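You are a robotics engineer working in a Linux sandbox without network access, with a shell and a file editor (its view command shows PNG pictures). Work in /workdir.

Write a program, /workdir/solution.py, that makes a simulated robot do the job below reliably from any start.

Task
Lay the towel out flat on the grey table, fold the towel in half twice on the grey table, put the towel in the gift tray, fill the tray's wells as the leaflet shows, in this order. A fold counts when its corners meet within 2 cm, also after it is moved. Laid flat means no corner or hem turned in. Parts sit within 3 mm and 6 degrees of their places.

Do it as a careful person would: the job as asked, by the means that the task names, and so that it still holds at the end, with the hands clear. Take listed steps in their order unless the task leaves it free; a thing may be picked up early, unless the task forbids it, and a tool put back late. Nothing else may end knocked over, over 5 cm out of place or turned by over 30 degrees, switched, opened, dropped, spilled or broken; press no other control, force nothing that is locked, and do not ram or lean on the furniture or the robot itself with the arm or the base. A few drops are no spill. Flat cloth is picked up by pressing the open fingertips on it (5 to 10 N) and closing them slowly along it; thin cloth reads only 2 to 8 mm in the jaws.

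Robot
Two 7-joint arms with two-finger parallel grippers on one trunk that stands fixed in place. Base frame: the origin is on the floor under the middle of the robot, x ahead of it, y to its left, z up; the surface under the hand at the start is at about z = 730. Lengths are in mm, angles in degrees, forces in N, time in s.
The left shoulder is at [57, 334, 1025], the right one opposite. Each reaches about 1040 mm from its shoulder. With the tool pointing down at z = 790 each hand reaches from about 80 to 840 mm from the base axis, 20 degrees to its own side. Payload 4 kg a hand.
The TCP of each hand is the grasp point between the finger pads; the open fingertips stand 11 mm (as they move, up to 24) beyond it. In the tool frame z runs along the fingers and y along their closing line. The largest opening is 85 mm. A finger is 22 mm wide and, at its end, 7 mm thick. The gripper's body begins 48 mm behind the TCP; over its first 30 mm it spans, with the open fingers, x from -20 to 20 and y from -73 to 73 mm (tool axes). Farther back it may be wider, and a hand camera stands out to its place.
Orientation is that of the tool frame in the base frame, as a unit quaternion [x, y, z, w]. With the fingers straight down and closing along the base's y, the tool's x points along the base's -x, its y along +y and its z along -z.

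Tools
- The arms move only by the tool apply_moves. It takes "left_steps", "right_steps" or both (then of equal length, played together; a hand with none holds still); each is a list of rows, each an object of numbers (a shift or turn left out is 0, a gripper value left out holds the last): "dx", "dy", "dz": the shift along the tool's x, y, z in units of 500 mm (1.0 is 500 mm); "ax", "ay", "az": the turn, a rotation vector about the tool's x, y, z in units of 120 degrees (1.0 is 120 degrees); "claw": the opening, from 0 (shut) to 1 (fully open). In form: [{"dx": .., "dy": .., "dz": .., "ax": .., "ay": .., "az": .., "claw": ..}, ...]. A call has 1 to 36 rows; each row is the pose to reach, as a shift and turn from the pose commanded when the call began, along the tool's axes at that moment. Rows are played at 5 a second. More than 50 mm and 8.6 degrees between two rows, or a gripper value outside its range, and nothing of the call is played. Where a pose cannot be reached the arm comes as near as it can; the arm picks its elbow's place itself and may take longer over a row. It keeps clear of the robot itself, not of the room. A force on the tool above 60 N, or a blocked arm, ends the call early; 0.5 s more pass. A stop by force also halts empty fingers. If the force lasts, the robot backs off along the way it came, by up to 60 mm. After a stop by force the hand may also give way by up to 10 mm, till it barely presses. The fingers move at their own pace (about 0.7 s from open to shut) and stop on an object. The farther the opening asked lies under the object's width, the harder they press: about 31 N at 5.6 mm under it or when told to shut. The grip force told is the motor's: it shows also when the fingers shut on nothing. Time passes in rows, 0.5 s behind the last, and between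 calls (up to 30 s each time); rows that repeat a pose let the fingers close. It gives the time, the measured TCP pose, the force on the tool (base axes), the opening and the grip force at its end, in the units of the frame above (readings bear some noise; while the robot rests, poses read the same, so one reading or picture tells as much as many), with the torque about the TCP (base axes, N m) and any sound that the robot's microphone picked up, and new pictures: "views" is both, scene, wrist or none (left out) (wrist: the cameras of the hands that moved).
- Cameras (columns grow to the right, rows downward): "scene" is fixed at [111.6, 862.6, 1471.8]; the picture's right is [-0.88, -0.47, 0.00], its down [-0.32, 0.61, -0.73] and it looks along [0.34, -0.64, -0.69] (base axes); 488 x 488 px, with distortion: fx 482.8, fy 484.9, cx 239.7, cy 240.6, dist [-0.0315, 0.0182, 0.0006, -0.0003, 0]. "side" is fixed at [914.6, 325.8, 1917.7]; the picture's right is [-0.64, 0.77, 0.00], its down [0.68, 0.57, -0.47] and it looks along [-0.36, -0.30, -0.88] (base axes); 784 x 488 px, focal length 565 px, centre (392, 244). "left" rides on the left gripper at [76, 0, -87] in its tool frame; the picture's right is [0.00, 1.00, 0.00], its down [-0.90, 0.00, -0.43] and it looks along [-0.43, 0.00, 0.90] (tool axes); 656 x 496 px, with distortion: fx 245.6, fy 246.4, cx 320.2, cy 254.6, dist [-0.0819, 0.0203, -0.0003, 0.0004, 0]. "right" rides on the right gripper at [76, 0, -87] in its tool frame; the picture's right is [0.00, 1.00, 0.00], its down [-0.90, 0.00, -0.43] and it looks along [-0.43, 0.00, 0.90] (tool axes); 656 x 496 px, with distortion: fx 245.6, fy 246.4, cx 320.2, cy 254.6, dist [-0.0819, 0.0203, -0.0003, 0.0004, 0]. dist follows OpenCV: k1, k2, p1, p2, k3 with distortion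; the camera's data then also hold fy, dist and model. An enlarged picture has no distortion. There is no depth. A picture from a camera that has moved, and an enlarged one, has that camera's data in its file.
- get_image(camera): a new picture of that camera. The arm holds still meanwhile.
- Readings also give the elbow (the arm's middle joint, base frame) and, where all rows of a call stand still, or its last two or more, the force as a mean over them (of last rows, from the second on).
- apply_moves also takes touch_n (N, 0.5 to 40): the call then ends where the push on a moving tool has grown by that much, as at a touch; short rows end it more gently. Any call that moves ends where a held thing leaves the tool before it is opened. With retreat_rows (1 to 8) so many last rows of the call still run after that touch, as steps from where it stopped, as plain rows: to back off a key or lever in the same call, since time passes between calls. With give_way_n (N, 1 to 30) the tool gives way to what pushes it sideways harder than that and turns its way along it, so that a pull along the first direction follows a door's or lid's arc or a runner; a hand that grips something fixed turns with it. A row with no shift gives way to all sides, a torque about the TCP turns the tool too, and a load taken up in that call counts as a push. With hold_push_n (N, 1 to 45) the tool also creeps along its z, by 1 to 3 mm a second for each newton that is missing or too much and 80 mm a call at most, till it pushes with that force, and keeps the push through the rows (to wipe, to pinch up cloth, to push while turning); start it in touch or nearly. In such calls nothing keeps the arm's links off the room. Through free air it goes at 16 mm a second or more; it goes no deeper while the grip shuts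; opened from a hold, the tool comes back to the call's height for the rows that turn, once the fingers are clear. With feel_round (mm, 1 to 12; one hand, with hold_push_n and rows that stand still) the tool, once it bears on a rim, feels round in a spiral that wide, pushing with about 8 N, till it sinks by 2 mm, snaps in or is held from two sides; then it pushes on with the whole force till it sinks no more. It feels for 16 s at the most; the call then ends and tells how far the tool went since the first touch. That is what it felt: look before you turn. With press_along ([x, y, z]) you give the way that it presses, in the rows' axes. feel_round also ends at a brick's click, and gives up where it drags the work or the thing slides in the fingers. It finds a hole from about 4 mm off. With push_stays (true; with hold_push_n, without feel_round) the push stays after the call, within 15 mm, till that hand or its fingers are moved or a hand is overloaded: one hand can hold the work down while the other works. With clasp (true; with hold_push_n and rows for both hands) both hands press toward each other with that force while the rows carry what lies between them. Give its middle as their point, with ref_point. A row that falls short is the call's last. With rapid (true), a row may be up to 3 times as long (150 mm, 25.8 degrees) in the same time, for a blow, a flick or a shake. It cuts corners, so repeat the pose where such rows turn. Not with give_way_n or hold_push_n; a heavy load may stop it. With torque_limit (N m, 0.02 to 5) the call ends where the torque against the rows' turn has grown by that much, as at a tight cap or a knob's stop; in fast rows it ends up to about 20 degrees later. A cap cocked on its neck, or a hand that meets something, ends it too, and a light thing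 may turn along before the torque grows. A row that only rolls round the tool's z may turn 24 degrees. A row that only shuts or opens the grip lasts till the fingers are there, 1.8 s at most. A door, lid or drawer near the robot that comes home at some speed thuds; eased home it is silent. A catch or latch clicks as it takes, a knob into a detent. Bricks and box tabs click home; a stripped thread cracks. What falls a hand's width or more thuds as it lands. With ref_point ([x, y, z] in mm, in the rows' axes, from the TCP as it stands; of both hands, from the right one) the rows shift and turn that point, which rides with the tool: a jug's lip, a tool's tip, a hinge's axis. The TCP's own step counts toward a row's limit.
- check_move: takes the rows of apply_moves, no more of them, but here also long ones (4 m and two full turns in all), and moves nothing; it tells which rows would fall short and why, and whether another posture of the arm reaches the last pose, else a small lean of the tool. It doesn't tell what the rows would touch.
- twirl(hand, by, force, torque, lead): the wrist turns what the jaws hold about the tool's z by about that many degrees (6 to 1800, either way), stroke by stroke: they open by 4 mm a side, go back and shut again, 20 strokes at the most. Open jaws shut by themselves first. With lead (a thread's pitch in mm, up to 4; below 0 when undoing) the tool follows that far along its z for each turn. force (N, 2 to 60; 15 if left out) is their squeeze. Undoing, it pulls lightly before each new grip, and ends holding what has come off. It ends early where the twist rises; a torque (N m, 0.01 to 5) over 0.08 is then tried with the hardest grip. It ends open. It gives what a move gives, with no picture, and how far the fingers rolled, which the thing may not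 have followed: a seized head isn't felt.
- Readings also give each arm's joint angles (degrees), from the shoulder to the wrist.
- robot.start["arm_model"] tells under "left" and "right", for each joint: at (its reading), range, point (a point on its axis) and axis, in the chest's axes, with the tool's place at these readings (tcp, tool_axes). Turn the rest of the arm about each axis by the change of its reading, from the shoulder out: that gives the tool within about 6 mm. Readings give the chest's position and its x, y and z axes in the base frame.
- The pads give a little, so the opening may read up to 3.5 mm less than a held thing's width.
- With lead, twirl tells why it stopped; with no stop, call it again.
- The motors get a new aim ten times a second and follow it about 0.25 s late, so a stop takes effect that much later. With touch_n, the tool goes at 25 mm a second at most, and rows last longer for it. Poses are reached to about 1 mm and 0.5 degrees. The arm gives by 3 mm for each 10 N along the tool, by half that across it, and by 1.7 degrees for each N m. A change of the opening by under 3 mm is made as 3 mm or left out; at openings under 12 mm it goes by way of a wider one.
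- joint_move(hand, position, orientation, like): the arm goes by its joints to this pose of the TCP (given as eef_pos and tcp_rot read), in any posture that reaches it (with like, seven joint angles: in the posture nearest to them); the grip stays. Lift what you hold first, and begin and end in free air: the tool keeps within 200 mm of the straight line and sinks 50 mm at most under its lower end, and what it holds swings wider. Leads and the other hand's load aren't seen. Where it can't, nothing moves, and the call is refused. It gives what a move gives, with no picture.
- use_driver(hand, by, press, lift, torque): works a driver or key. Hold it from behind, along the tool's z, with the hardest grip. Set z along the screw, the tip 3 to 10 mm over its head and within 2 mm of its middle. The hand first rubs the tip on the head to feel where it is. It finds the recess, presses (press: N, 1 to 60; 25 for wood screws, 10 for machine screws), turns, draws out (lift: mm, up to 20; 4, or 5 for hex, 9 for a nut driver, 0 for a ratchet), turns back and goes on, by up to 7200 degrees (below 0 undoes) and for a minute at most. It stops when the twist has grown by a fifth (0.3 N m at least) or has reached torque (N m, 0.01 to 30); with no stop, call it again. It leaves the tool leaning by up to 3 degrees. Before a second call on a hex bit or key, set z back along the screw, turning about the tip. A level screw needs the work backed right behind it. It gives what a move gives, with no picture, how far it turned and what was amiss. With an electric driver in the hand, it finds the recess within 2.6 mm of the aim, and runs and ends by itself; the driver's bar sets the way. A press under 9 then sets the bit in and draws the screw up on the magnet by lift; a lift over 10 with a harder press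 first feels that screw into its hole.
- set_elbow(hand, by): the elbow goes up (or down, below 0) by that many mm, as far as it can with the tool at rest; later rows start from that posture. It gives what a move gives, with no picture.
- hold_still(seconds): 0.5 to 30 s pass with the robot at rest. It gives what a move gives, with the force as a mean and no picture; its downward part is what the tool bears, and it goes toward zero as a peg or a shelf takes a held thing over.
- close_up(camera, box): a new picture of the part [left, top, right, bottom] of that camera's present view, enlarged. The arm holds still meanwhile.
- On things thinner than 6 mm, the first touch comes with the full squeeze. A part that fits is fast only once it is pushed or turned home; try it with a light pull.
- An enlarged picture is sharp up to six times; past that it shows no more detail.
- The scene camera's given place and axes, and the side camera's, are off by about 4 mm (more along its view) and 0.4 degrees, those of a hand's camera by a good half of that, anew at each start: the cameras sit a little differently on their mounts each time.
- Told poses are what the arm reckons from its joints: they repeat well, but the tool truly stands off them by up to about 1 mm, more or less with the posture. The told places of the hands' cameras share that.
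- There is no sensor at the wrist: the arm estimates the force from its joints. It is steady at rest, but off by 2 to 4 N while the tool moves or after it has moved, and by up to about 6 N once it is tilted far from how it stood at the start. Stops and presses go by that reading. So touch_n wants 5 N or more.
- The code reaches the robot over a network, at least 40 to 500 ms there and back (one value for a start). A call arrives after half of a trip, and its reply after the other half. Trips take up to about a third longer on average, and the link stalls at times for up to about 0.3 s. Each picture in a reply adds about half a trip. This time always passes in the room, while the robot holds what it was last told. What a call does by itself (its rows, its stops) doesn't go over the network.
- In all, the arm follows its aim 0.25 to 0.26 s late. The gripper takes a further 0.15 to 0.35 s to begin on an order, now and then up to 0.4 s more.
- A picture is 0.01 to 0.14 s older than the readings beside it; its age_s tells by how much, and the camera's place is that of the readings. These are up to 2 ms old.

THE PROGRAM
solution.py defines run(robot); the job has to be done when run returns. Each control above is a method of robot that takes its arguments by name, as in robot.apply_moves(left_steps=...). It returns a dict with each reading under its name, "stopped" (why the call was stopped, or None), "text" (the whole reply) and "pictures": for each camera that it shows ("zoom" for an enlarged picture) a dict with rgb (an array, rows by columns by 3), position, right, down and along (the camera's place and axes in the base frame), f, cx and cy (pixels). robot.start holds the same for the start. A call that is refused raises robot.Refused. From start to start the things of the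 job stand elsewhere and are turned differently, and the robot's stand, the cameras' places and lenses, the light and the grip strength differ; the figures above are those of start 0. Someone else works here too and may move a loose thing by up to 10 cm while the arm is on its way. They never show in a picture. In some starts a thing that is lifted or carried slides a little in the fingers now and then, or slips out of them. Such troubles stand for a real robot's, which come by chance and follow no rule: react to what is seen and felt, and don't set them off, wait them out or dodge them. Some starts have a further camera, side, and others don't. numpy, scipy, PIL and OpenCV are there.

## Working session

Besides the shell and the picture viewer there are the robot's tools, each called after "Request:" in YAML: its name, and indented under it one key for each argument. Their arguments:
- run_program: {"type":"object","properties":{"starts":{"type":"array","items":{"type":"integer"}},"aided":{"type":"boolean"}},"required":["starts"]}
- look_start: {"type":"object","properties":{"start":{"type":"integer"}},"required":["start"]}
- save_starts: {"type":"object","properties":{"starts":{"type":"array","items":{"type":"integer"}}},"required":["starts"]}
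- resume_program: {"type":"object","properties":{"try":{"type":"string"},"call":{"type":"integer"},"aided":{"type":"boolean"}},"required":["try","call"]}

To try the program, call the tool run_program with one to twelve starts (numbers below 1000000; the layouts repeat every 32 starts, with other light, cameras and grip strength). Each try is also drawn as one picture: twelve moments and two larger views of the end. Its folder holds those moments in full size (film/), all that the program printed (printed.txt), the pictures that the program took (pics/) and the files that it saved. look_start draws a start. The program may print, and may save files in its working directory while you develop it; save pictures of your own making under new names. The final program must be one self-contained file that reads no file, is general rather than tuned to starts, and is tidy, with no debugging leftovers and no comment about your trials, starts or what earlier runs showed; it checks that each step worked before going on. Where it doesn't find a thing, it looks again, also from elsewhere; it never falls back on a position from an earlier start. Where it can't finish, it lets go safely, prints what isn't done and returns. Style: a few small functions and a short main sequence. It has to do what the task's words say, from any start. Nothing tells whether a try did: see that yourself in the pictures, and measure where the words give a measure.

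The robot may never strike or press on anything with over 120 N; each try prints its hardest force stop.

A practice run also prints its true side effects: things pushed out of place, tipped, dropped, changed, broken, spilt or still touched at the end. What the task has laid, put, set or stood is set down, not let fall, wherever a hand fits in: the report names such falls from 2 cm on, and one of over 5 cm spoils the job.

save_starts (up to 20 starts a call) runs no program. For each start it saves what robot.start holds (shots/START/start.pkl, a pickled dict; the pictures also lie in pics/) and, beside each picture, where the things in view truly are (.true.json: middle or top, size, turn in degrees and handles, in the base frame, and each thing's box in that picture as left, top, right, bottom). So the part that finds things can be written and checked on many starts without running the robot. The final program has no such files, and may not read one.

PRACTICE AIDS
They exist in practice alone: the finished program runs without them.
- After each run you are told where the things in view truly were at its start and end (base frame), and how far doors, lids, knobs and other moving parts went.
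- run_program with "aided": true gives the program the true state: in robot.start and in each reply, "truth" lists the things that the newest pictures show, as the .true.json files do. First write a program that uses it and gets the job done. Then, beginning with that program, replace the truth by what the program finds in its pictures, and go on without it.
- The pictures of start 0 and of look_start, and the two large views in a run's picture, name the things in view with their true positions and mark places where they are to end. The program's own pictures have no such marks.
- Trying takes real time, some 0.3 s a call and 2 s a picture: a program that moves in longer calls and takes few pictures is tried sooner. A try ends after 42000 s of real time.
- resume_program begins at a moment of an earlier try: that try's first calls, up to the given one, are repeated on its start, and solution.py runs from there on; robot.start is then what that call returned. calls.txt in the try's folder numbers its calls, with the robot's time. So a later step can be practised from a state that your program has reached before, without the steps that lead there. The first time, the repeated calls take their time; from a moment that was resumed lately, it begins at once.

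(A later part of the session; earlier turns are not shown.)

```bash
cd /workdir; cat dev/xh.py; echo -------; cat dev/x16.py; echo ------; cat dev/x17.py; echo -----; cat src/f_main.py; echo ------; cat src/b_site.py
```

```text
def site_of(x,y):
    s=Site.__new__(Site); s.tray=np.array([x,y,0.]); s.right,s.far=y+143,x+153; s.near=x-190; s.left=y+845; s.middle=np.array([(s.near+s.far)/2,s.right+245]); return s
def shot(h,tag,size=200,hand='left',at=None):
    snap(tag,h.aim[hand][:3]*(1,1,0)+(0,0,max(740,h.aim[hand][2]-20)) if at is None else [*at,735],size); c,_=tcorners()
    if c is not None: log('   ',tag,*['%d,%d,%d'%tuple(q) for q in (c-(0,0,730)).round()],'w',h.width('left'),h.width('right'),'F %.0f %.0f'%(h.force('left')[2],h.force('right')[2]))
    return c
def along_pair(a,b,up,lean=(0,0)):
    d=unit(a-b); return {hand:on_cloth(hand,xy,up,nearest(bearing(d)+90,easy_yaw(hand,xy),180),lean) for hand,xy in(('left',a),('right',b))}
def glide(h,a,b,c0,c1,n=10,wait=3):
    t=np.r_[np.arange(1,n+1)/n,np.ones(wait)]
    return h.play({k:[a[k]+(b[k]-a[k])*s for s in t] for k in a},c0+(c1-c0)*t,{})
def press(h,spots,opening):
    h.travel({hand: shifted(p, z=40) for hand, p in spots.items()}, claw=opening)
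    h.move({hand: [shifted(p, z=up) for up in (20, 6, 1, 0)] for hand, p in spots.items()}, step=25, wait=1)
def gl(h,tag,way=X,pairs=((0,3),(1,2))):
    D.truth=D.robot.get_image(camera='scene').get('truth'); c,_=tcorners()
    log('   ',tag,*['%d,%d,%d'%tuple((c[i]-c[j]).round()) for i,j in pairs],'z',*(c[:,2]-730).round().astype(int),'w',h.width('left'),h.width('right')); return c
P4=((0,3),(1,2),(0,1),(3,2))
def landing(drop,goal,way,gap,extra=90,low=8):
    far=drop+extra
    return [(goal-way*b,up,gap,0*X) for b,up in ((far,drop+15),(far,drop+14),(far,drop+13),(far-20,drop-10),(far-100,drop-55),(20,25),(0,low))]
def slip_off(h,opening=22):
    out=unit(gap_of(h)); h.move({k:h.aim[k] for k in BOTH},claw=opening,wait=3)
    h.move({k:[shifted(h.aim[k],SIDE[k]*out*d,z) for d,z in((20,8),(50,70))] for k in BOTH},step=20)
def short_of(w): return np.hypot(57, 5.5) - np.sqrt(57 ** 2 - (w / 2 - 5.5) ** 2)
def slip_off(h,way,opening=36):
    a={k:h.aim[k] for k in BOTH}; glide(h,a,{k:shifted(a[k],way*opening/2) for k in BOTH},4,opening,4,2); h.lift(BOTH,70,step=20)
def fold1(hands,c):
    ends=np.array([c[0]+c[3],c[1]+c[2]])[:,:2]/2; u=unit(ends[0]-ends[1]); ends+=np.outer((-14,14),u)
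    pinch(hands,pair_of(*ends,-.5))
    gap=gap_of(hands)*1.01; m=ends.mean(0)
    lead(hands,[(m,165,gap,0*X)]); gl(hands,'hang')
    lead(hands,landing(146,np.array([300,338]),-X,gap)); gl(hands,'low')
    slip_off(hands,-X); return gl(hands,'fold1')[:,:2]
def scoop(hands,spots,inward,W=48):
    """spots: poses at the inner finger's face"""
    w=np.linspace(W,0,13); sh=short_of(w)
    at=lambda p,k,z=0:shifted(p,-inward*w[k]/2,z-sh[k])
    hands.travel({h:at(p,0,40) for h,p in spots.items()},claw=W); hands.move({h:[at(p,0,z) for z in(22,8,3,0)] for h,p in spots.items()},step=25,wait=1)
    f=[hands.force(h)[2] for h in spots]
    hands.play({h:[at(p,k) for k in range(1,13)] for h,p in spots.items()},w[1:],{}); hands.grip(spots,0); log('  scoop F',*f,'w',*[hands.width(h) for h in spots])
def regather(hands,spots,W):
    hands.move({h:[shifted(p,z=8)] for h,p in spots.items()}); hands.move({h:hands.aim[h] for h in spots},claw=W,wait=2)
    w=np.linspace(W,0,11); sh=short_of(w)
    hands.move({h:[shifted(p,z=z-sh[0]) for z in(3,0)] for h,p in spots.items()},wait=1)
    hands.play({h:[shifted(p,k%2*1.5*heading(p[3]),-sh[k]) for k in range(1,11)] for h,p in spots.items()},w[1:],{}); hands.grip(spots,0)
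def midline(q,a,b):
    ends=(q[[0,1]]+q[[3,2]])/2; return ends+np.outer((a,-b),unit(ends[1]-ends[0]))
def allgaps(h,tag):
    D.truth=D.robot.get_image(camera='scene').get('truth'); c,_=tcorners()
    log('   ',tag,*['%d,%d,%d'%tuple(q) for q in (c-[*c[:,:2].mean(0),730]).round()],'max %d'%max(length(a-b) for a in c for b in c),'w',h.width('left'),h.width('right')); return c
def foldB1(hands,site):
    q=exact_corners(hands,site); c=allgaps(hands,'begin'); ends=midline(q,14,14); log('off',ends[:,1]-c[:,1].mean())
    pinch(hands,pair_of(*ends,-.5)); gap=gap_of(hands)*1.01; m=ends.mean(0); turn=nearest(90-bearing(gap),0); goal=np.array([site.far-65,site.right+190])
    lead(hands,[(m,120,gap,0*X)]+[(m,225,turning(t*turn)@gap,0*X) for t in(0,.33,.67,1)],rigid=True); allgaps(hands,'hang')
    lead(hands,landing(205,goal,X,gap_of(hands),extra=65),rigid=True); slip_off(hands,X); allgaps(hands,'fold1')
def foldB2(hands,site,W=44,up=-1.5):
    D.folding=1; q=see_towel(hands,site).corners(); ends=midline(q,16,14); sp=pair_of(*ends,up)
    pinch(hands,sp); allgaps(hands,'p1'); regather(hands,sp,W); shot(hands,'p2',300,at=ends.mean(0))
    gap=gap_of(hands)*1.01; m=ends.mean(0); goal=np.array([site.near+150,site.right+95]); gap=X*np.sign(gap[0])*length(gap)
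    lead(hands,[(m,150,gap,0*X)],rigid=True); allgaps(hands,'hang'); snap('h',[*m,820],300)
    lead(hands,landing(125,goal,-Y,gap,low=10),rigid=True); allgaps(hands,'low')
    slip_off(hands,-Y); allgaps(hands,'fold2')
def transferB(hands,site):
    q=see_towel(hands,site).corners(); along=unit(q[2]-q[1]); n=across(along); D0=38
    sp=pair_of(q[2]-16*along+D0*n,q[1]+16*along+D0*n,1)
    scoop(hands,sp,n,52); m=(sp['left']+sp['right'])[:2]/2; shot(hands,'scoop',260,at=m)
    gap=Y*length(gap_of(hands)); goal=site.in_tray(BED+(78,20))
    lead(hands,[(m-30*X,100,gap,0*X),(m-80*X,225,gap,0*X),(goal-240*X,225,gap,0*X)],rigid=True); allgaps(hands,'hang'); snap('h',[*(goal-240*X),860],330)
    lead(hands,landing(195,goal,X,gap,extra=40,low=16),rigid=True); allgaps(hands,'low')
    slip_off(hands,X); shot(hands,'end',300,at=site.in_tray(BED)); allgaps(hands,'end')
def scoop(hands,spots,inward,W=52,t=5.5,cap=18):
    w=np.linspace(W,0,13); sh=short_of(w); phi=np.minimum(np.degrees(np.arcsin(np.minimum(1,(t+1)/(w+7)))),cap)
    at=lambda p,k,z=0:p+pose(-inward*w[k]/2,t+z-sh[k]-w[k]/2*np.sin(np.radians(phi[k])),0,inward*phi[k])
    hands.travel({h:at(p,0,40) for h,p in spots.items()},claw=W); hands.move({h:[at(p,0,z) for z in(22,8,3,0)] for h,p in spots.items()},step=25,wait=1)
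    f=[hands.force(h)[2] for h in spots]
    hands.play({h:[at(p,k) for k in range(1,13)] for h,p in spots.items()},w[1:],{}); hands.grip(spots,0); log('  scoopF',*f,'w',*[hands.width(h) for h in spots])
def transferB(hands,site,tray=True,D0=38,**k):
    D.folding=0; q=see_towel(hands,site).corners(); along=unit(q[2]-q[1]); n=across(along)
    sp=pair_of(q[2]-16*along+D0*n,q[1]+16*along+D0*n,0)
    scoop(hands,sp,n,D0+14,**k); m=(sp['left']+sp['right'])[:2]/2; shot(hands,'scoop',200,at=m)
    gap=Y*length(gap_of(hands)); goal=site.in_tray(BED+(78,20)) if tray else m+20*X
    lead(hands,[(m-30*X,100,gap,0*X),(m-80*X,225,gap,0*X),(goal-240*X,225,gap,0*X)],rigid=True); allgaps(hands,'hang'); snap('h',[*(goal-240*X),860],330)
    lead(hands,landing(195,goal,X,gap,extra=40,low=16) if tray else landing(170,goal,X,gap,extra=35,low=12),rigid=True); allgaps(hands,'low')
    slip_off(hands,X); allgaps(hands,'end')
def scoop(hands,spots,inward,W=52,t=.5,h=3.5,cap=10):
    w=np.linspace(W,0,15); sh=short_of(w); phi=np.minimum(np.degrees(np.arcsin(np.minimum(1,h/(w+7)))),cap)
    at=lambda p,k,z=0:p+pose(-inward*w[k]/2,t+z-sh[k]-w[k]/2*np.sin(np.radians(phi[k])),0,inward*phi[k])
    hands.travel({h:at(p,0,40) for h,p in spots.items()},claw=W); hands.move({h:[at(p,0,z) for z in(22,8,3,0)] for h,p in spots.items()},step=25,wait=1)
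    f=[hands.force(h)[2] for h in spots]
    hands.play({h:[at(p,k) for k in range(1,15)] for h,p in spots.items()},w[1:],{}); hands.grip(spots,0); log('  scoopF',*f,'w',*[hands.width(h) for h in spots])
def transferC(hands,site,tray=True,D0=56,low=14,**k):
    D.folding=0; q=see_towel(hands,site).corners(); along=unit(q[1]-q[0]); n=across(along)
    sp=pair_of(q[1]-14*along+D0*n,q[0]+16*along+D0*n,0)
    scoop(hands,sp,n,D0+12,**k); m=(sp['left']+sp['right'])[:2]/2; snap('scoop',[*m,740],260); allgaps(hands,'scoop')
    gap=X*np.sign(gap_of(hands)[0])*length(gap_of(hands)); goal=site.in_tray(BED+(-15,-10)) if tray else m
    lead(hands,[(m+20*Y,80,gap,0*X),(m+50*Y,140,gap,0*X)],rigid=True); allgaps(hands,'hang'); snap('h',[*(m+50*Y),820],260)
    lead(hands,[(goal+b*Y,up,gap,0*X) for b,up in((130,140),(115,105),(60,60),(15,30),(0,low+5*tray))],rigid=True,step=15); allgaps(hands,'low')
    hands.move({h:hands.aim[h] for h in BOTH},claw=70,wait=2); hands.lift(BOTH,90,step=20); snap('end',[*goal,740],260); allgaps(hands,'end')
-------
def run(robot):
    hands=Hands(robot); site=site_of(425,-25)
    c=fold1(hands,gl(hands,'begin'))
    q=see_towel(hands,site).corners(); ends=(q[[0,1]]+q[[3,2]])/2; ends[:,1]+=c[:,1].mean()-ends[1,1]
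    ends+=np.outer((13,-16),unit(ends[1]-ends[0]))
    pinch(hands,pair_of(*ends,-2.5)); shot(hands,'pinch',330,at=ends.mean(0)); gl(hands,'p',pairs=P4)
    gap=gap_of(hands)*1.01; m=ends.mean(0); goal=np.array([370,site.right+90])
    lead(hands,[(m,225,gap,0*X)]); gl(hands,'hang',pairs=P4); snap('h',[*m,850],330)
    lead(hands,landing(205,goal,-Y,gap,low=10)); gl(hands,'low',pairs=P4)
    slip_off(hands,-Y); gl(hands,'fold2',pairs=P4)
    D.folding=1; q=see_towel(hands,site).corners()
    along=unit(q[1]-q[0]); n=across(along); xy=q[:2].mean(0)+32*n; yaw=nearest(bearing(along),easy_yaw('right',xy),180)
    scoop(hands,{'right':on_cloth('right',xy,1,yaw)},n); shot(hands,'pinch',200,at=xy); gl(hands,'p',pairs=P4)
    go=lambda *path:hands.move({'right':[on_cloth('right',place,z,yaw) for place,z in path]},step=20)
    go((xy+20*Y,100),(xy+40*Y,220)); snap('h',[*xy,850],330); gl(hands,'hang',pairs=P4)
    go(*[(xy+b*Y,z) for b,z in ((200,200),(180,175),(100,130),(0,25),(-20,12))]); shot(hands,'low',300,at=xy+60*Y); gl(hands,'low',pairs=P4)
    hands.move({'right':hands.aim['right']},claw=36,wait=3); hands.lift(['right'],120,step=20); shot(hands,'end',300,at=xy+60*Y); gl(hands,'e',pairs=P4)
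------
def run(robot):
    hands=Hands(robot); site=site_of(575,-275)
    transferC(hands,site,False); transferC(hands,site); towel_at_tray(hands,site)
-----
# ---------------------------------------------------------------- the job

def pack_towel(hands, site):
    """Lays the towel flat, folds it twice and puts it in the tray, beginning anew where a step went wrong."""
    for _ in range(5):
        if lay_flat(hands, site) and fold_twice(hands, site):
            if to_tray(hands, site):
                return
            out_of_tray(hands, site)
        shake_out(hands, site, see_towel(hands, site))
    raise Failed("the towel would not lie flat, fold evenly and stay so in the tray")


def hands_clear(hands):
    """Lowers what a hand still holds till it touches, lets go and lifts both hands."""
    for hand in BOTH:
        if hands.now[hand + "_gripper_force"] > 5 and hands.width(hand) > 1:
            hands.move({hand: shifted(hands.aim[hand], z=TABLE + 10 - hands.aim[hand][2])}, step=5, touch_n=5)
            let_go(hands, [hand], hands.width(hand) + 25)
        hands.lift([hand], max(1, TABLE + 200 - hands.aim[hand][2]))


def run(robot):
    hands = Hands(robot)
    steps = {"making room": clear_room, "folding and packing the towel": pack_towel, "filling the wells": fill_wells}
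    try:
        site = Site(hands)
        for name in list(steps):
            steps[name](hands, site)
            del steps[name]
        print("Done: the folded towel is in the gift tray and the six wells are filled.")
    except (Failed, robot.Refused) as trouble:
        print(f"Not done: {', '.join(steps)} ({trouble}).")
    hands_clear(hands)
------
# ---------------------------------------------------------------- the table and the tray

TRAY = np.array([282, 286])
RIM, TRAY_FLOOR, WELL_FLOOR = TABLE + 30, TABLE + 5, TABLE + 10
SPOOLS = ("teal", "yellow", "cream")
SIZE = {"cedar": (28, 28, 44), "soap": (54, 26, 45), **dict.fromkeys(("spool", *SPOOLS), (30, 30, 46))}
NAMES = (*SPOOLS, "cedar", "cedar", "soap")                          # the leaflet's order of filling
WELLS = tuple(zip(NAMES, (-112.5, -71.5, -30.5, 9.5, 48.5, 100.5)))  # their wells, along the row
WELL_ROW = -114              # the row, from the tray's middle
BED = np.array([0, 26])      # middle of the towel's compartment, from the tray's middle


class Site:
    """Where the tray and the free part of the table beside it are."""

    def __init__(self, hands):
        hands.untwist()
        self.find_tray(hands, (480, -300), (560, -80), (480, -520))
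        self.far = self.tray[0] + TRAY[0] / 2 + 12
        hands.travel({"left": in_reach("left", pose((self.tray[0], self.right + 450), TABLE + 375, 180))})
        plan = Plan(hands.picture("left"), (self.far - 430, self.right + 30), (self.far, self.right + 850), TABLE, .5)
        self.near = first_edge(plan, 0, -1, self.far - 300, slice(0, 250))
        self.left = first_edge(plan, 1, 1, self.right + 600, slice(70, None))
        self.middle = np.array([(self.near + self.far) / 2, self.right + 245])

    def find_tray(self, hands, *places):
        for x, y in places:
            hands.travel({"right": in_reach("right", pose((x, y), TABLE + 375, -180)),
                          "left": in_reach("left", pose((440, y + 620), TABLE + 375, 180))}, TABLE + 280, claw=85)
            match, self.tray = tray_in(hands.picture("right"), (120, -980), (900, 330))
            D.match = match
            if match > 1:
                self.right = max(self.in_tray(TRAY / 2)[1], self.in_tray(TRAY / (-2, 2))[1])
                return
        raise Failed("the gift tray was not found")

    def measure_tray(self, hands, filled):
        """Finds the tray anew and fixes its place by the wells that are still empty."""
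        self.find_tray(hands, *(self.tray[:2] + (20, y) for y in (0, -120, 120)))
        row = self.in_tray((0, WELL_ROW))
        cam = hands.look("right", row - (150, 60), row + (150, 60), 300, RIM)
        self.tray, D.contrast = fit_wells(cam, self.tray, range(filled, len(WELLS)))

    def relay(self):
        """The place beside the tray where the hands pass parts to each other."""
        return np.array([self.middle[0], np.clip(80, self.right + 90, self.right + 450)])

    def from_tray(self, xy):
        return (xy - self.tray[:2]) @ turning(self.tray[2])

    def well(self, k):
        return self.in_tray((WELLS[k][1], WELL_ROW))

    def in_tray(self, xy):
        """A place given from the tray's middle along its sides."""
        return self.tray[:2] + turning(self.tray[2]) @ xy


def well_rim(k):
    """Points on a well's rim, from the tray's middle, with their outward normals."""
    name, x = WELLS[k]
    half = np.array(SIZE[name][:2]) / 2 + .5
    if name in SPOOLS:
        normals = heading(np.arange(0, 360, 9)).T
        return (x, WELL_ROW) + half * normals, normals
    sides = [(n, t) for n in (X, Y, -X, -Y) for t in np.linspace(-.8, .8, 10)]
    return np.array([(x, WELL_ROW) + half * (n + t * across(n)) for n, t in sides]), np.array([n for n, _ in sides])


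def tray_in(cam, low, high):
    """Rough middle and turn of the tray within a rectangle, with the match: a wooden square with a row of holes."""
    plan = Plan(cam, low, high, RIM, .5)
    bright, red, blue = tints(plan.rgb)
    wood, best = np.clip(red - blue, 0, .35) * plan.seen, (0, None)
    for turn in range(-24, 25, 3):
        x, y = np.meshgrid(np.arange(-170, 171, 2), np.arange(-170, 171, 2))
        x, y = np.moveaxis(np.dstack([x, y]) @ turning(turn), -1, 0)
        square = (abs(x) < TRAY[0] / 2) & (abs(y) < TRAY[1] / 2)
        strip = (abs(x) < TRAY[0] / 2 - 4) & (abs(y - WELL_ROW) < 24)
        holes = sum(length(np.dstack([(x - at) / SIZE[name][0], (y - WELL_ROW) / SIZE[name][1]])) < .55
                    for name, at in WELLS)
        match = cv2.matchTemplate(wood, square.astype(np.float32), cv2.TM_CCOEFF_NORMED)
        pattern = (strip * (holes[strip].mean() - holes)).astype(np.float32)
        match += np.clip(cv2.matchTemplate(bright, pattern, cv2.TM_CCORR) / (pattern ** 2).sum(), 0, .3) * 2
        _, score, _, at = cv2.minMaxLoc(match)
        if score > best[0]:
            best = score, np.array([*(plan.places(at)[0] + 170), turn])
    return best


def fit_wells(cam, tray, which):
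    """The tray's middle and turn that lay these empty wells' rims on a picture's edges, and how clear they are."""
    rims, normals = map(np.vstack, zip(*map(well_rim, which)))
    middle, bright = rims.mean(0), tints(cam["rgb"], np.ones(cam["rgb"].shape[:2], bool))[0]

    def contrast(v, gap):
        ring = [v[:2] + (rims - middle + side * normals) * (1 + v[3] / 100) @ turning(v[2]).T for side in (gap, -gap)]
        outer, inner = (shades(cam, bright, xy, RIM) for xy in ring)
        return np.tanh(6 * (outer - inner)).mean() - .002 * (v[2] - tray[2]) ** 2 - .002 * v[3] ** 2

    v = np.array([*(tray[:2] + turning(tray[2]) @ middle), tray[2], 0])
    v = max((v + (x, y, 0, 0) for x, y in itertools.product(range(-16, 17, 2), repeat=2)), key=lambda u: contrast(u, 2.5))
    for gap in (2.5, 1.2, .6):
        v = maximise(lambda u: contrast(u, gap), v, gap / 2)
    turn = v[2] if len(which) > 1 else tray[2]
    return np.array([*(v[:2] - turning(turn) @ middle), turn]), contrast(v, 1.5)


def first_edge(plan, axis, way, start, band):
    """Where the table ends: the first long straight edge met when going from a start along an axis."""
    maps = tints(plan.rgb)
    steps = np.gradient(maps[:, band] if axis == 0 else maps[:, :, band], axis=2 - axis)
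    strength = abs(np.median(steps, axis=1 + axis)).sum(0)
    places = plan.xy[0, :, 0] if axis == 0 else plan.xy[:, 0, 1]
    strength[(places - start) * way < 0] = 0
    peaks = (strength > .35 * strength.max()) & (strength == ndimage.maximum_filter1d(strength, 7))
    return way * min(way * places[peaks])
```

```bash
cd /workdir; cat dev/dbg.py; cat dev/build.sh dev/lg.sh dev/sh.sh; cat dev/mont.py
```

```text
# ---- debug wrapper (never part of the final program)
import pickle, time, functools
class D: sides=0; n=0; robot=None; hands=None; truth=None; t0=time.time(); tag=''; pulls=[]; folding=0
def log(*a):
    with open('log.txt','a') as f: print('%5.0f'%(D.hands.now['clock'] if D.hands else 0),*[np.round(x,1).tolist() if isinstance(x,(np.ndarray,float,np.floating)) else x for x in a],file=f)
def true(name,cam='scene'):
    r=D.robot.get_image(camera=cam); return [t for t in r.get('truth') or [] if name in t['name']]
def tcorners():
    t=[t for t in D.truth or [] if t['name']=='towel']
    return (np.array(t[0]['own_corners']),t[0]['lies_open']) if t else (None,None)
def ttowel(tag=''):
    c,o=tcorners()
    if c is not None and tag=='hang': log('  hang z',(c[:,2]-730).astype(int).tolist())
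    return c
def snap(name,P=None,size=700,cam='scene'):
    if P is None: r=D.robot.get_image(camera=cam); p=r['pictures'][cam]
    else:
        if not hasattr(D,cam): setattr(D,cam,D.robot.get_image(camera=cam)['pictures'][cam])
        c=getattr(D,cam); px=project(c,np.array(P,float)); H,W=c['rgb'].shape[:2]
        s=min(size*c['f']/((np.array(P)-c['position'])@c['along'])/2,W/2-1); sy=s*H/W
        x=np.clip(px[0],s,W-s-1);y=np.clip(px[1],sy,H-sy-1)
        r=D.robot.close_up(camera=cam,box=[int(v) for v in(x-s,y-sy,x+s,y+sy)]); p=r['pictures']['zoom']
    D.truth=r.get('truth'); D.n+=1; cv2.imwrite('s%02d_%s.jpg'%(D.n,name),p['rgb'][...,::-1]); ttowel(name)
class Spy:
    def __init__(s,r): s.r=r; s.start=r.start; s.Refused=r.Refused; s.calls=0
    def __getattr__(s,k):
        f=getattr(s.r,k)
        def g(**a):
            r=f(**a); s.calls+=1
            if r.get('truth') and r.get('pictures'): D.truth=r['truth']
            if r.get('stopped') and 'as much as was asked' not in r['stopped']: log('  STOP',r['stopped'].split(';')[0][11:],'at',np.array(r['left_eef_pos']),np.array(r['right_eef_pos']))
            return r
        return g
def keep(kind,**k):
    D.n+=1; name='s%02d_%s'%(D.n,kind); pickle.dump(dict(k,truth=D.truth),open(name+'.pkl','wb')); return name
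def wrap(name,after):
    f=globals().get(name)
    def g(*a,**k):
        r=f(*a,**k); after(r,*a,**k); return r
    globals()[name]=g
_hi=Hands.__init__
def _hinit(s,r): _hi(s,r); D.hands=s
Hands.__init__=_hinit
_pl=Hands.play
def _play(s,rows,*a):
    r=_pl(s,rows,*a)
    if r=='fell short': log('  SHORT',*[x for h in rows for x in(h[0],rows[h][-1].round().astype(int).tolist(),'at',s.aim[h][:4].round().astype(int).tolist())],s.now['text'][s.now['text'].find('short')-60:][:200].replace('\n',' '))
    return r
Hands.play=_play
def gaps():
    c,o=tcorners()
    return '' if c is None else 'open %.2f '%o+' '.join('%d%d:%d,%d'%(i,j,*(c[i]-c[j])[:2]) for i in range(4) for j in range(i+1,4) if length(c[i]-c[j])<100 and D.folding)
_ti=Towel.__init__
def _tinit(s,cam,*a,**k):
    name=keep('towel',cam=cam,args=a); _ti(s,cam,*a,**k); s.name=name
    if D.tag or s.mask is None: return
    im=s.plan.rgb[...,::-1].copy(); cv2.polylines(im,[outline(s.mask)],True,(0,0,255))
    c=ttowel()
    for i,q in enumerate(c if c is not None else []): cv2.circle(im,tuple(int(v) for v in q[:2]-s.plan.low),4,[(255,0,255),(0,255,255),(255,0,0),(0,255,0)][i],-1)
    s.im=im; cv2.imwrite(name+'.jpg',im.transpose(1,0,2)); q=s.corners()
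    log(name,'#%d'%D.robot.calls,'share %.2f'%s.share,'sides',length(q-np.roll(q,-1,0)).round().astype(int).tolist(),'blunt %d'%max(length(s.ring-p).min() for p in q),gaps())
Towel.__init__=_tinit
_ec=exact_corners
def exact_corners(*a):
    D.tag='x'; r=_ec(*a); D.tag=''; return r
def _tips(r,t,*a):
    for q in r[0]: cv2.circle(t.im,tuple(int(v) for v in q-t.plan.low),10,(0,0,255),2)
    cv2.imwrite(t.name+'.jpg',t.im.transpose(1,0,2))
wrap('best_tips',_tips)
_fo=fold
def fold(hands,site,ends,drop,way,goal,layers):
    c,_=tcorners(); D.folding=1
    if c is not None:
        c=c[:,:2]
        if layers==1: m=[(c[0]+c[3])/2,(c[1]+c[2])/2]
        else: m=[c.mean(0)]
        log('fold',layers,'off',[round(float((e-min(m,key=lambda q:length(q-e)))@across(unit(ends[1]-ends[0]))),1) for e in ends])
    return _fo(hands,site,ends,drop,way,goal,layers)
wrap('pinch',lambda r,h,spots,*a,**k:log('  pinch',*['%s(%d,%d) lean %d w %.1f F %d'%(n[0],*spots[n][:2],length(spots[n][4:]),h.width(n),h.force(n)[2]) for n in spots]))
wrap('stretch',lambda r,h,m:(log('  stretch',*D.pulls[:1],*D.pulls[1:][-5:],'w',h.width('left'),h.width('right')),open('pulls.txt','a').write(' '.join(D.pulls)+'\n'),D.pulls.clear()))
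wrap('trail',lambda r,h,s,hand:log('  trail',hand))
wrap('draw_in',lambda r,*a:log('  draw_in'))
wrap('lay_down',lambda r,h,s,e:e and log('  to edge'))
def leaflet():
    r=D.robot.get_image(camera='scene'); t=[t for t in r.get('truth') or [] if 'leaf' in t['name'] and 'box' in t]
    if t:
        b=np.clip(t[0]['box'],0,487); cv2.imwrite('leaflet.jpg',D.robot.close_up(camera='scene',box=[int(b[0]),int((b[1]+b[3])/2-20),int(b[2]),int(b[3])])['pictures']['zoom']['rgb'][...,::-1])
_pi=parts_in
def parts_in(cam,low,high,fallen):
    name=keep('parts',cam=cam,args=(low,high),fallen=list(fallen)); D.spool=0; r=_pi(cam,low,high,fallen); o=[]
    T=[t for t in D.truth or [] if any(k in t['name'] for k in('spool','cedar','soap'))]
    for p in r:
        t=min(T,key=lambda t:length(p.xy-t['centre'][:2]),default=None)
        o.append('%s%s(%d,%d)'%(p.name,'' if p.stands else '_LYING%d'%p.turn,*p.xy)+('' if t is None else '[%s %.0f]'%(t['name'][:2],length(p.xy-t['centre'][:2]))))
    ((o or D.spool) and log(name,' '.join(o),'m%.2f'%D.spool if D.spool else '')); return r
wrap('survey',lambda r,h,s,w,*a:log('survey',*['%s%s:%.1f'%(p.name,'' if p.stands else 'L',p.doubt) for p in r]))
wrap('grasp',lambda r,h,hand,g,w:r or log('  grasp failed',hand,g,h.width(hand)))
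wrap('shake_out',lambda r,*a:(log('  shake_out'),setattr(D,'folding',0)))
wrap('lies_in_tray',lambda r,*a:log('  in tray',r,np.array(D.sides)))
_wv=well_in_view
def well_in_view(h,s,k):
    z=h.zoom; got=[]; h.zoom=lambda *a:(got.append(z(*a)),got[0])[1]
    r=_wv(h,s,k); del h.zoom; name=keep('well',cam=got[0],tray=s.tray.copy(),k=k); im=got[0]['rgb'][...,::-1].copy()
    for q in project(got[0],np.column_stack([r[0]+(well_rim(k)[0]-(WELLS[k][1],WELL_ROW))@turning(s.tray[2]).T,np.full(40,RIM)])): cv2.circle(im,tuple(int(v) for v in q),1,(255,0,0),-1)
    cv2.imwrite(name+'.jpg',im); r[1]>.65 or log('  well',k,r[0],'c %.2f'%r[1]); return r
def _filled(r,h,s,k,*a):
    r or log('fill',k,r)
wrap('fill_well',_filled)
_mt=Site.measure_tray
def _mtr(s,*a): _mt(s,*a); log('tray',s.tray,'match %.2f contrast %.2f'%(D.match,D.contrast))
Site.measure_tray=_mtr
_un=Hands.untwist
def _unt(s):
    q={h:s.now[h+'_joint angles'] for h in BOTH}; _un(s)
    for h in BOTH:
        if q[h][1]<0 or abs(q[h][0])>110: log('  untwist',h,np.array(q[h]).astype(int).tolist(),np.array(s.now[h+'_joint angles']).astype(int).tolist())
Hands.untwist=_unt
def tpart(xy):
    t=[t for t in D.robot.get_image(camera='right').get('truth') or [] if any(k in t['name'] for k in('spool','cedar','soap'))]
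    t=min(t,key=lambda t:length(xy-t['centre'][:2]),default=None); return t and (t['name'][:6],t['centre'],t['yaw'],t['tilt'])
_fi=fish_out
def fish_out(h,s,p):
    log('  fish',p.name,p.xy,'%d'%p.turn,np.array(p.size),'%.2f'%p.doubt,tpart(p.xy)); _fi(h,s,p)
wrap('stand_up',lambda r,h,p:log('  stand_up',p.name,tpart(p.xy) or [(t['name'][:6],t['tilt']) for t in true(p.name)]))
_si=Site.__init__
def _sinit(s,h): _si(s,h); log('site',s.tray,'%.2f'%D.match,s.near,s.far,s.right,s.left)
Site.__init__=_sinit
wrap('hands_clear',lambda r,h:leaflet())
wrap('out_of_tray',lambda r,*a:log('  out_of_tray'))
wrap('insert',lambda r,h,s,k,seat:log('  insert',k,r,h.measured('right',-180)[:3]-seat[:3]))
_run=run
def run(robot):
    D.robot=Spy(robot)
    try: _run(D.robot)
    except Exception as e:
        import traceback; log("CRASH",repr(e),[(f.name,f.lineno) for f in traceback.extract_tb(e.__traceback__)][-4:])
    finally: log('END real %.0f'%(time.time()-D.t0))
#!/bin/bash
# build.sh main.py [nodebug]
cd /workdir; cat src/a_core.py src/b_site.py src/c_cloth.py src/d_seeparts.py src/e_parts.py $1 > solution.py
[ -z "$2" ] && cat dev/dbg.py >> solution.py
python3 -c "import ast;ast.parse(open('solution.py').read())"
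#!/bin/bash
# lg.sh RUN [starts] : short log
for d in $(ls -d /workdir/runs/$1_start* | sort -t t -k3 -n); do s=${d##*start}; [ -n "$2" ] && [[ ",$2," != *",$s,"* ]] && continue; echo "== $s"; grep -v -E "${3:-_parts|^ *[0-9]+ pick}" $d/log.txt | sed -E 's/^ +//; s/  +/ /g; s/, /,/g; s/_towel #[0-9]+//; s/ lean 0//g; s/ F -?[0-9]+//g; s/share //; s/sides //' | cut -c1-230 | awk '{k=$2} k==p&&k=="SHORT"{next} {p=k; print}'; done
#!/bin/bash
# sh.sh RUN cols scale : log + montage of all jpgs
cd /workdir; dev/lg.sh $1 | cut -c1-150; cd dev; python3 mont.py m.png $2 $3 $(ls ../runs/$1_start*/s*.jpg | grep -v -E "${4:-xxx}")
import cv2,sys,numpy as np
def mont(files,cols,scale,out,labels=None):
    ims=[]
    for i,f in enumerate(files):
        im=cv2.imread(f) if isinstance(f,str) else f
        im=cv2.resize(im,None,fx=scale,fy=scale,interpolation=cv2.INTER_AREA if scale<1 else cv2.INTER_CUBIC)
        cv2.putText(im,str(labels[i]) if labels else (f.split('/')[-1] if isinstance(f,str) else str(i)),(4,16),0,0.5,(0,0,255),1,cv2.LINE_AA)
        ims.append(im)
    h=max(i.shape[0] for i in ims);w=max(i.shape[1] for i in ims)
    rows=(len(ims)+cols-1)//cols
    M=np.zeros((rows*h,cols*w,3),np.uint8)
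    for i,im in enumerate(ims):
        M[i//cols*h:i//cols*h+im.shape[0],i%cols*w:i%cols*w+im.shape[1]]=im
    cv2.imwrite(out,M)
if __name__=='__main__':
    mont(sys.argv[4:],int(sys.argv[2]),float(sys.argv[3]),sys.argv[1])
```

```bash
cd /workdir; cat src/d_seeparts.py src/e_parts.py
```

```text
# ---------------------------------------------------------------- seeing the parts

THREAD = {"teal": (-.4, 0), "yellow": (.1, -.7), "cream": (0, -.15)}      # tints of red and blue


class Part:
    """A spool, block or soap bar: its middle, the bearing of its first side, and its sides with the upright one last.

    The first side of a part that lies is the one that should be upright.
    """

    def __init__(self, kind, xy, turn, size, threads=(), doubt=0.):
        self.kind, self.name, self.xy, self.turn, self.size = kind, kind, xy, turn, size
        self.threads, self.doubt = list(threads), doubt

    @property
    def stands(self):
        return self.size[2] == SIZE[self.kind][2]


def onto(cam, points, z):
    """Where points appear on a level plane."""
    rays = points - cam["position"]
    return cam["position"][:2] + rays[:, :2] * (z - cam["position"][2]) / rays[:, 2:]


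def fit_block(plan, patch, kind, fallen):
    """The block whose outline best covers a patch; it stands unless it may have fallen."""
    ways = heading(np.arange(0, 360, 7.5))
    ring = plan.places(outline(patch))
    extent, fits = (ring @ ways).max(0), []
    wide, deep, high = SIZE[kind]
    for size in {SIZE[kind], (high, wide, deep), (high, deep, wide)} if kind in fallen else [SIZE[kind]]:
        box = np.array(list(itertools.product((-.5, .5), (-.5, .5), (0, 1)))) * size

        def misfit(v):
            corners = np.column_stack([v[:2] + box[:, :2] @ turning(v[2]).T, TABLE + box[:, 2]])
            return np.append((onto(plan.cam, corners, plan.z) @ ways).max(0) + v[3] - extent, 2 * v[3])

        turn = min(range(0, 180, 6), key=lambda a: abs(misfit(np.array([*ring.mean(0), a, 0]))).sum())
        fit = optimize.least_squares(misfit, [*ring.mean(0), turn, 0], loss="soft_l1", f_scale=.5)
        fits.append(Part(kind, fit.x[:2], fit.x[2], size, doubt=abs(fit.fun).mean() + .2 * (size != SIZE[kind])))
    return min(fits, key=lambda part: part.doubt)


def blocks_in(cam, low, high, fallen):
    """Cedar blocks and soap bars: patches of their colour, with or without the faces that the light has paled."""
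    plan = Plan(cam, low, high, TABLE + 22, 1.5)
    bright, red, blue = tints(plan.rgb)
    glare = morph(bright, cv2.MORPH_TOPHAT, 30) > .2
    colours = {"cedar": ((red > .15) & (blue < 0) & (-blue < 1.3 * red), (red > .1) & (blue < 0) & (-blue < 2 * red),
                         red - blue > .17),
               "soap": ((blue > .12) & (red > .04), (blue > .12) & (red > .04), red + 2 * blue > .18)}
    for kind, (pure, typical, pale) in colours.items():
        for mask in (pure, pure | pale, pure | pale | glare):
            for patch in blobs(morph(morph(mask, cv2.MORPH_CLOSE, 2), cv2.MORPH_OPEN, 2), 1000):
                if typical[patch].mean() > .2 and patch.sum() < 12000 and plan.shows_whole(patch):
                    yield fit_block(plan, patch, kind, fallen)


def thread_of(plan, xy):
    """The colour of a standing spool's thread, if the camera sees past its flange."""
    facing = bearing(plan.cam["position"][:2] - xy)
    points = np.array([[*(xy + 12 * heading(facing + a)), TABLE + z] for a in (-30, 0, 30) for z in range(8, 36, 3)])
    places = onto(plan.cam, points, plan.z)
    places = places[length(places - xy) > 18]
    return [[np.median(plan.at(image, places)) for image in tints(plan.rgb)[1:]]] if len(places) > 5 else []


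def spools_in(cam, low, high):
    """Standing spools, known by the dark bore in their bright flange."""
    plan = Plan(cam, low, high, TABLE + SIZE["spool"][2], 2)
    bright, red, blue = tints(plan.rgb)
    smooth = cv2.GaussianBlur(bright, (0, 0), 1.5)
    ring = cv2.circle(np.zeros((49, 49), np.uint8), (24, 24), 19, 1, 9)
    flange = cv2.erode(np.where(plan.seen, smooth, -1), ring, borderValue=-1)
    depth = (flange - smooth) * (flange > -.25) * (cv2.dilate(abs(red), ring) < .2) * (cv2.dilate(blue, ring) < .15)
    for row, column in np.argwhere((depth > .28) & (depth == cv2.dilate(depth, disc(24)))):
        around = np.s_[max(row - 14, 0):row + 15, max(column - 14, 0):column + 15]
        weight = np.clip(flange[row, column] - depth[row, column] / 2 - smooth[around], 0, depth[row, column] / 4)
        xy = np.average(plan.xy[around].reshape(-1, 2), axis=0, weights=weight.ravel())
        unevenness = cv2.dilate(smooth, ring)[row, column] - flange[row, column]
        yield Part("spool", xy, 0, SIZE["spool"], thread_of(plan, xy), 4 * unevenness / depth[row, column])


def lying_spools_in(cam, low, high, name, others):
    """The spool of this colour if it lies: thread with an edge on either side, between two pale flanges."""
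    plan = Plan(cam, low, high, TABLE + 20)
    maps = bright, red, blue = tints(plan.rgb)
    thread = {"teal": red < -.12, "yellow": blue < -.7, "cream": (abs(red) < .2) & (abs(blue + .22) < .25)}[name]
    thread &= np.all([plan.seen] + [length(plan.xy - part.xy) > 22 for part in others], axis=0)
    slopes, pale = np.stack(np.gradient(maps, axis=(2, 1)), -1), bright + np.minimum(blue, 0)
    grid, matches = np.dstack(np.meshgrid(np.arange(-30, 31), np.arange(-30, 31))), []

    def mean(image, turn, middle, half):
        box = (abs(grid @ turning(turn) - middle) < half).all(-1)
        return cv2.filter2D(image.astype(np.float32), -1, box / box.sum())

    for turn in range(0, 180, 6):
        on, off = (np.tanh(12 * np.linalg.norm(slopes @ way, axis=0)) for way in turning(turn).T)
        sides, ends = (morph(np.maximum(edge, 0), cv2.MORPH_DILATE, 2) for edge in (off - on, on - off))
        match = mean(thread, turn, (0, 0), (16, 10))
        for s in (1, -1):
            flange = mean(pale, turn, (21 * s, 0), (1.5, 11)) - mean(pale, turn, (13 * s, 0), (3, 10))
            match *= mean(sides, turn, (0, 13 * s), (16, 1)) * mean(ends, turn, (23 * s, 0), (1, 12))
            match *= np.clip(.5 + 2 * flange, 0, 1)
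        matches.append((match.max(), turn, plan.xy.reshape(-1, 2)[match.argmax()]))
    match, turn, xy = max(matches, key=lambda found: found[0])
    D.spool = match
    if match > .1:
        yield Part("spool", xy, turn, SIZE["spool"][::-1], [THREAD[name]], 2.5 - 2 * match)


def merged(parts):
    """The best of the sightings at each place, with all the thread colours seen there."""
    kept = []
    for part in sorted((p for p in parts if p.doubt < 2.5), key=lambda p: p.doubt):
        twin = next((p for p in kept if length(p.xy - part.xy) < 22), None)
        if twin:
            twin.threads += part.threads
        else:
            kept.append(part)
    return kept


def parts_in(cam, low, high, fallen):
    """The parts that a picture shows in a rectangle, the surest first; only those named as fallen may lie."""
    parts = merged([*spools_in(cam, low, high), *blocks_in(cam, low, high, fallen)])
    return merged(parts + [p for name in SPOOLS if name in fallen for p in lying_spools_in(cam, low, high, name, parts)])


def named(parts, wanted):
    """No more of the surest parts than are wanted; the spools get the names that suit their threads best."""
    names = [name for name in wanted if name in SPOOLS]
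    spools = [p for p in parts if p.kind == "spool"][:len(names)]
    known = [p for p in spools if p.threads]
    order = min(itertools.permutations(names, len(known)),
                key=lambda order: sum(length(np.mean(p.threads, 0) - THREAD[n]) ** 2 for p, n in zip(known, order)))
    for part, name in zip(known, order):
        part.name = name
    return spools + sum(([p for p in parts if p.kind == kind][:wanted.count(kind)] for kind in ("cedar", "soap")), [])


# ---------------------------------------------------------------- handling the parts

HOLD = 17                    # how much of a part's top the fingers take for a well


def is_loose(site, part):
    """Whether a part is on the free table, not in the tray, on the leaflet or past an edge."""
    x, y = part.xy
    return x > site.near and site.right < y < site.left and (x < site.far or y > site.right + 340)


def survey(hands, site, wanted, fallen=()):
    """The loose parts on the table, looked for from more places till the wanted ones are there."""
    seen = []
    for y in site.right + np.array([470, 160, 340]):
        for x in site.near + np.array([160, 440]):
            low, high = np.array([x - 185, y - 200]), np.array([x + 185, min(site.left + 15, y + 260)])
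            cam = hands.look("left" if y > -150 else "right", low, high, 400)
            seen = merged(seen + [part for part in parts_in(cam, low, high, fallen) if is_loose(site, part)])
        parts = named(seen, wanted)
        if sorted(part.name for part in parts) == sorted(wanted) and max(part.doubt for part in parts) < 1.5:
            break
    return parts


def grip_pose(hand, part, others):
    """The grip from above that keeps the fingers farthest from other parts."""
    easy = easy_yaw(hand, part.xy)
    if part.kind == "spool" and part.stands:
        yaws = easy + np.arange(-90, 90, 15)
    else:
        turns = (0, 90) if part.size[0] == part.size[1] else (90 * (part.size[0] < part.size[1]),)
        yaws = [nearest(part.turn + turn, easy, 180) for turn in turns]

    def placed(yaw):
        return in_reach(hand, pose(part.xy, TABLE + max(7, part.size[2] - 28), yaw), heading(yaw))

    def merit(yaw):
        fingers = [part.xy + side * 28 * heading(yaw + 90) for side in (1, -1)]
        room = min([60] + [length(other.xy - f) - max(other.size[:2]) / 2 for other in others for f in fingers])
        return min(room, 30) - abs(yaw - easy) / 20 - length(placed(yaw)[4:]) / 2

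    return placed(max(yaws, key=merit))


def look_again(hands, hand, part, above):
    """Looks at a part from a pose above it and follows it if it has moved; returns whether it is there."""
    for _ in range(4):
        hands.travel({hand: above(part)}, claw=85)
        low, high = part.xy - 70, part.xy + 70
        seen = parts_in(hands.zoom(hand, low, high, TABLE + 25), low, high, () if part.stands else [part.name])
        seen = min((p for p in seen if p.kind == part.kind), key=lambda p: length(p.xy - part.xy), default=None)
        if seen is None or length(seen.xy - part.xy) > 30:
            return False
        moved = length(seen.xy - part.xy)
        part.xy, part.turn, part.size = seen.xy, seen.turn, seen.size
        if moved < 12:
            return True
    return False


def grasp(hands, hand, goal, width):
    """Comes down over a part and grips it; returns whether the fingers hold something that wide."""
    hands.move({hand: [shifted(goal, z=55), shifted(goal, z=36)]}, claw=width + 22)
    if not hands.move({hand: goal}, step=12):
        hands.grip([hand], width - 8)
        if abs(hands.width(hand) - width + 1) < 4:
            return True
    let_go(hands, [hand], width + 22)
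    return False


def clearance(part, others, goal):
    """How high a part has to be lifted on its straight way to a place."""
    way = np.linspace(part.xy, goal, 40)
    return 55 if any(length(way - other.xy).min() < 42 + max(other.size[:2]) / 1.5 for other in others) else 10


def carry(hands, hand, part, others, xy, turn=None):
    """Stands a part somewhere else on the table."""
    if not look_again(hands, hand, part, lambda p: shifted(grip_pose(hand, p, others), z=90)):
        return False
    grip, width = grip_pose(hand, part, others), min(part.size[:2])
    if not grasp(hands, hand, grip, width):
        return False
    yaw = grip[3] + bearing(xy - SHOULDER[hand][:2]) - bearing(part.xy - SHOULDER[hand][:2])
    if turn is not None and not (part.kind == "spool" and part.stands):
        yaw = nearest(grip[3] + turn - part.turn, easy_yaw(hand, xy), 180)
    goal, up = pose(xy, grip[2], yaw, turning(yaw - grip[3]) @ grip[4:]), clearance(part, others, xy)
    stopped = hands.move({hand: [shifted(grip, z=10), shifted(grip, z=up), shifted(goal, z=up), shifted(goal, z=6),
                                 shifted(goal, z=.5)]}, step=30, wait=1)
    let_go(hands, [hand], width + 20)
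    part.xy, part.turn = xy, part.turn + yaw - grip[3]
    return not stopped


def stand_up(hands, part):
    """Grips a part that lies along y with the left hand leaning far over, and swings it upright."""
    if not look_again(hands, "left", part, lambda p: in_reach("left", pose(p.xy, TABLE + 120, 90))) or part.stands:
        return
    yaw, width = nearest(part.turn, 90, 180), part.size[1]
    if abs(yaw - 90) > 35:
        return
    grip = pose(part.xy - 5 * heading(yaw), TABLE + part.size[2] / 2, yaw, -58 * heading(yaw))
    upright = pose(part.xy, TABLE + SIZE[part.kind][2] / 2 - 6, yaw, 32 * heading(yaw))
    hands.travel({"left": shifted(grip, z=70)})
    if grasp(hands, "left", grip, width):
        if not hands.move({"left": [shifted(grip, z=22), shifted(upright, z=14)]}, wait=1):
            hands.move({"left": shifted(upright, z=-8)}, step=2, touch_n=5)
        hands.grip(["left"], width + 24)
        hands.lift(["left"], 90, step=25)


def in_the_way(site, xy):
    return xy[1] < site.right + 560 and xy[0] < site.far + 70


def stand_aside(hands, site, part, parts):
    """Carries a part to the roomiest place nearby that the towel does not need."""
    others = [p for p in parts if p is not part]
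    places = map(np.array, itertools.product(np.arange(site.near + 50, site.near + 560, 15),
                                             np.arange(site.right + 380, site.left - 45, 15)))
    places = [xy for xy in places if not in_the_way(site, xy - 20) and 290 < length(xy - SHOULDER["left"][:2]) < 700]
    xy = max(places, key=lambda xy: min([80] + [length(xy - p.xy) for p in others]) - length(xy - part.xy) / 30)
    return carry(hands, "left", part, others, xy)


def clear_room(hands, site):
    """Stands the parts aside that are where the towel is to lie."""
    parts, fallen = survey(hands, site, NAMES), set()
    for _ in range(12):
        part = next((p for p in parts if in_the_way(site, p.xy)), None)
        if part is None:
            return
        if not stand_aside(hands, site, part, parts):
            fallen.add(part.name)
            parts = survey(hands, site, NAMES, fallen)
    raise Failed("no room could be made for the towel")


# ---------------------------------------------------------------- filling the wells

def well_in_view(hands, site, k):
    """Where the right hand's camera sees a well, and how clearly."""
    xy = site.well(k)
    cam = hands.zoom("right", xy - 45, xy + 45, RIM)
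    tray, contrast = fit_wells(cam, site.tray, [k])
    return xy + tray[:2] - site.tray[:2], contrast


def measure_well(hands, site, k):
    """Fixes the tray's place by a well, seen from straight above with the hand turned both ways."""
    views = []
    for yaw in (-90, -270):
        hands.travel({"right": in_reach("right", pose(site.well(k), RIM + 75, yaw))}, claw=85)
        views.append(well_in_view(hands, site, k))
    (first, second), contrasts = zip(*views)
    site.tray[:2] += (first + second) / 2 - site.well(k)
    return min(contrasts) > .3 and length(first - second) < 12


def take_centred(hands, part, lean):
    """Grips a part's top with the right hand, first crosswise so that it stands in the middle of the fingers."""
    if not (look_again(hands, "right", part, lambda p: in_reach("right", pose(p.xy, TABLE + 120, -180))) and part.stands):
        return False
    turn = 0 if part.kind == "spool" else part.turn + 90 * (part.size[0] < part.size[1])
    yaw, height = nearest(turn, -180, 180 if part.kind == "soap" else 90), TABLE + part.size[2] - HOLD
    if not grasp(hands, "right", pose(part.xy, height, yaw + 90), max(part.size[:2])):
        return False
    hands.grip(["right"], 85)
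    hands.move({"right": pose(part.xy, height, yaw, lean)})
    hands.grip(["right"], min(part.size[:2]) - 8)
    return abs(hands.width("right") - min(part.size[:2]) + 1) < 4


def insert(hands, site, k, seat):
    """Carries the held part low over the tray and pushes it into a well; returns whether it went in."""
    start, over, width = hands.aim["right"], shifted(seat, z=RIM - WELL_FLOOR), hands.width("right")
    edge = pose((start[0], min(start[1], site.right + 45)), start[2] + 8, *seat[3:4], seat[4:])
    beside = shifted(over, turning(site.tray[2]) @ (-15, 55), 8)
    if hands.move({"right": [shifted(start, z=8), edge, shifted(edge, z=30), beside]}, step=25):
        return False
    if length(well_in_view(hands, site, k)[0] - seat[:2]) > 7:
        return False
    if hands.move({"right": [shifted(over, (0, 45), 8), shifted(over, z=8), shifted(over, z=4)]}, step=15, wait=1):
        return False
    hands.move({"right": shifted(seat, z=-3)}, step=3, touch_n=5)
    for tries_left in (2, 1, 0):
        if abs(hands.width("right") - width) > 3:
            return False
        if hands.measured("right", -180)[2] < seat[2] + 7:
            return True
        if tries_left:
            hands.move({"right": hands.aim["right"]}, wait=1, hold_push_n=8, feel_round=3)
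    return False


def put_back(hands, site, part):
    """Stands a part that the right hand still holds where it was taken."""
    if hands.width("right") > min(part.size[:2]) - 5:
        here, home = hands.aim["right"], pose(part.xy, TABLE + part.size[2] - HOLD, hands.aim["right"][3], hands.aim["right"][4:])
        hands.move({"right": [shifted(here, z=home[2] + 62 - here[2]), shifted(home, z=62), shifted(home, z=12)]}, step=30)
        hands.move({"right": shifted(home, z=-1)}, step=4, touch_n=5)
    let_go(hands, ["right"], min(part.size[:2]) + 20)


def fallen_in_tray(hands, site, k):
    """The part meant for a well if it has fallen into or onto the tray, seen last from right above it."""
    part, middle, kind = None, site.tray[:2], "spool" if NAMES[k] in SPOOLS else NAMES[k]
    for height in (400, 330):
        low, high = middle - 200, middle + 200
        parts = [p for p in parts_in(hands.look("right", low, high, height), low, high, [NAMES[k]])
                 if p.kind == kind and (abs(site.from_tray(p.xy)) < TRAY / 2 + 10).all()
                 and all(length(p.xy - site.well(j)) > 18 for j in range(k))]
        if not parts:
            break
        part, middle = parts[0], parts[0].xy
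    return part


def fish_out(hands, site, part):
    """Takes a part out of the tray, with the fingers clear of the walls, and sets it down at the relay."""
    inside = site.from_tray(part.xy)
    on_strip, round_top = inside[1] < WELL_ROW + 25, part.kind == "spool" and part.stands

    def merit(way):
        fingers = inside + np.outer((1, -1), (way[1] / 2 + 16) * heading(way[0] + 90 - site.tray[2]))
        room = abs(fingers[:, 1] - WELL_ROW).min() - 25 if on_strip else ((135, 111) - abs(fingers - BED)).min() - 5
        return min(room, 0) - way[1] / 9

    turn = site.tray[2] if round_top else part.turn
    yaw, width = max((turn, part.size[1]), (turn + 90, part.size[0]), key=merit)
    yaw = nearest(yaw, easy_yaw("right", part.xy), 180)
    grip = in_reach("right", pose(part.xy, RIM + 5 if on_strip else TRAY_FLOOR + 14, yaw), heading(yaw))
    hands.travel({"right": shifted(grip, z=55), **hands.out_of_way("right", site.relay()[1])}, claw=width + 20)
    hands.move({"right": grip}, step=5, touch_n=6)
    hands.grip(["right"], 18)
    if hands.width("right") > 22:
        high, down = RIM + 60 - grip[2], pose(site.relay(), grip[2], yaw, grip[4:])
        if not hands.move({"right": [shifted(grip, z=high), shifted(down, z=high), shifted(down, z=10)]}, step=25):
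            hands.move({"right": shifted(down, z=TABLE + 2 - grip[2])}, step=3, touch_n=5)
    let_go(hands, ["right"], width + 20)


def to_relay(hands, site, name, parts):
    """Brings a part of this name to the relay, upright; returns it, or None where the table needs a new look."""
    relay = site.relay()
    part = min((p for p in parts if p.name == name), key=lambda p: length(p.xy - relay), default=None)
    crowding = [p for p in parts if p is not part and length(p.xy - relay) < 85]
    if part is None or not all(stand_aside(hands, site, p, parts) for p in crowding):
        return None
    turn = site.tray[2] if part.stands else 90
    if length(part.xy - relay) > 25 or not part.stands and abs(nearest(turn - part.turn, 0, 180)) > 25:
        hand = "left" if length(part.xy - SHOULDER["left"][:2]) < 700 or part.xy[1] > 0 else "right"
        if not carry(hands, hand, part, [p for p in parts if p is not part], relay, turn):
            return None
    return part if part.stands else stand_up(hands, part)


def fill_well(hands, site, k, part):
    if not measure_well(hands, site, k):
        return False
    yaw = site.tray[2] - 180
    seat = in_reach("right", pose(site.well(k), WELL_FLOOR + part.size[2] - HOLD, yaw), heading(yaw))
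    if take_centred(hands, part, seat[4:]) and insert(hands, site, k, seat):
        let_go(hands, ["right"], min(part.size) + 10)
        return True
    put_back(hands, site, part)
    return False


def fill_wells(hands, site):
    parts = survey(hands, site, NAMES)
    for k, name in enumerate(NAMES):
        for _ in range(10):
            part = to_relay(hands, site, name, parts)
            if part and fill_well(hands, site, k, part):
                parts.remove(part)
                break
            if part:
                site.measure_tray(hands, k)
            fallen = fallen_in_tray(hands, site, k)
            if fallen:
                fish_out(hands, site, fallen)
            parts = survey(hands, site, NAMES[k:], [name])
        else:
            raise Failed(f"well {k + 1} ({name}) and those after it are still empty")
```

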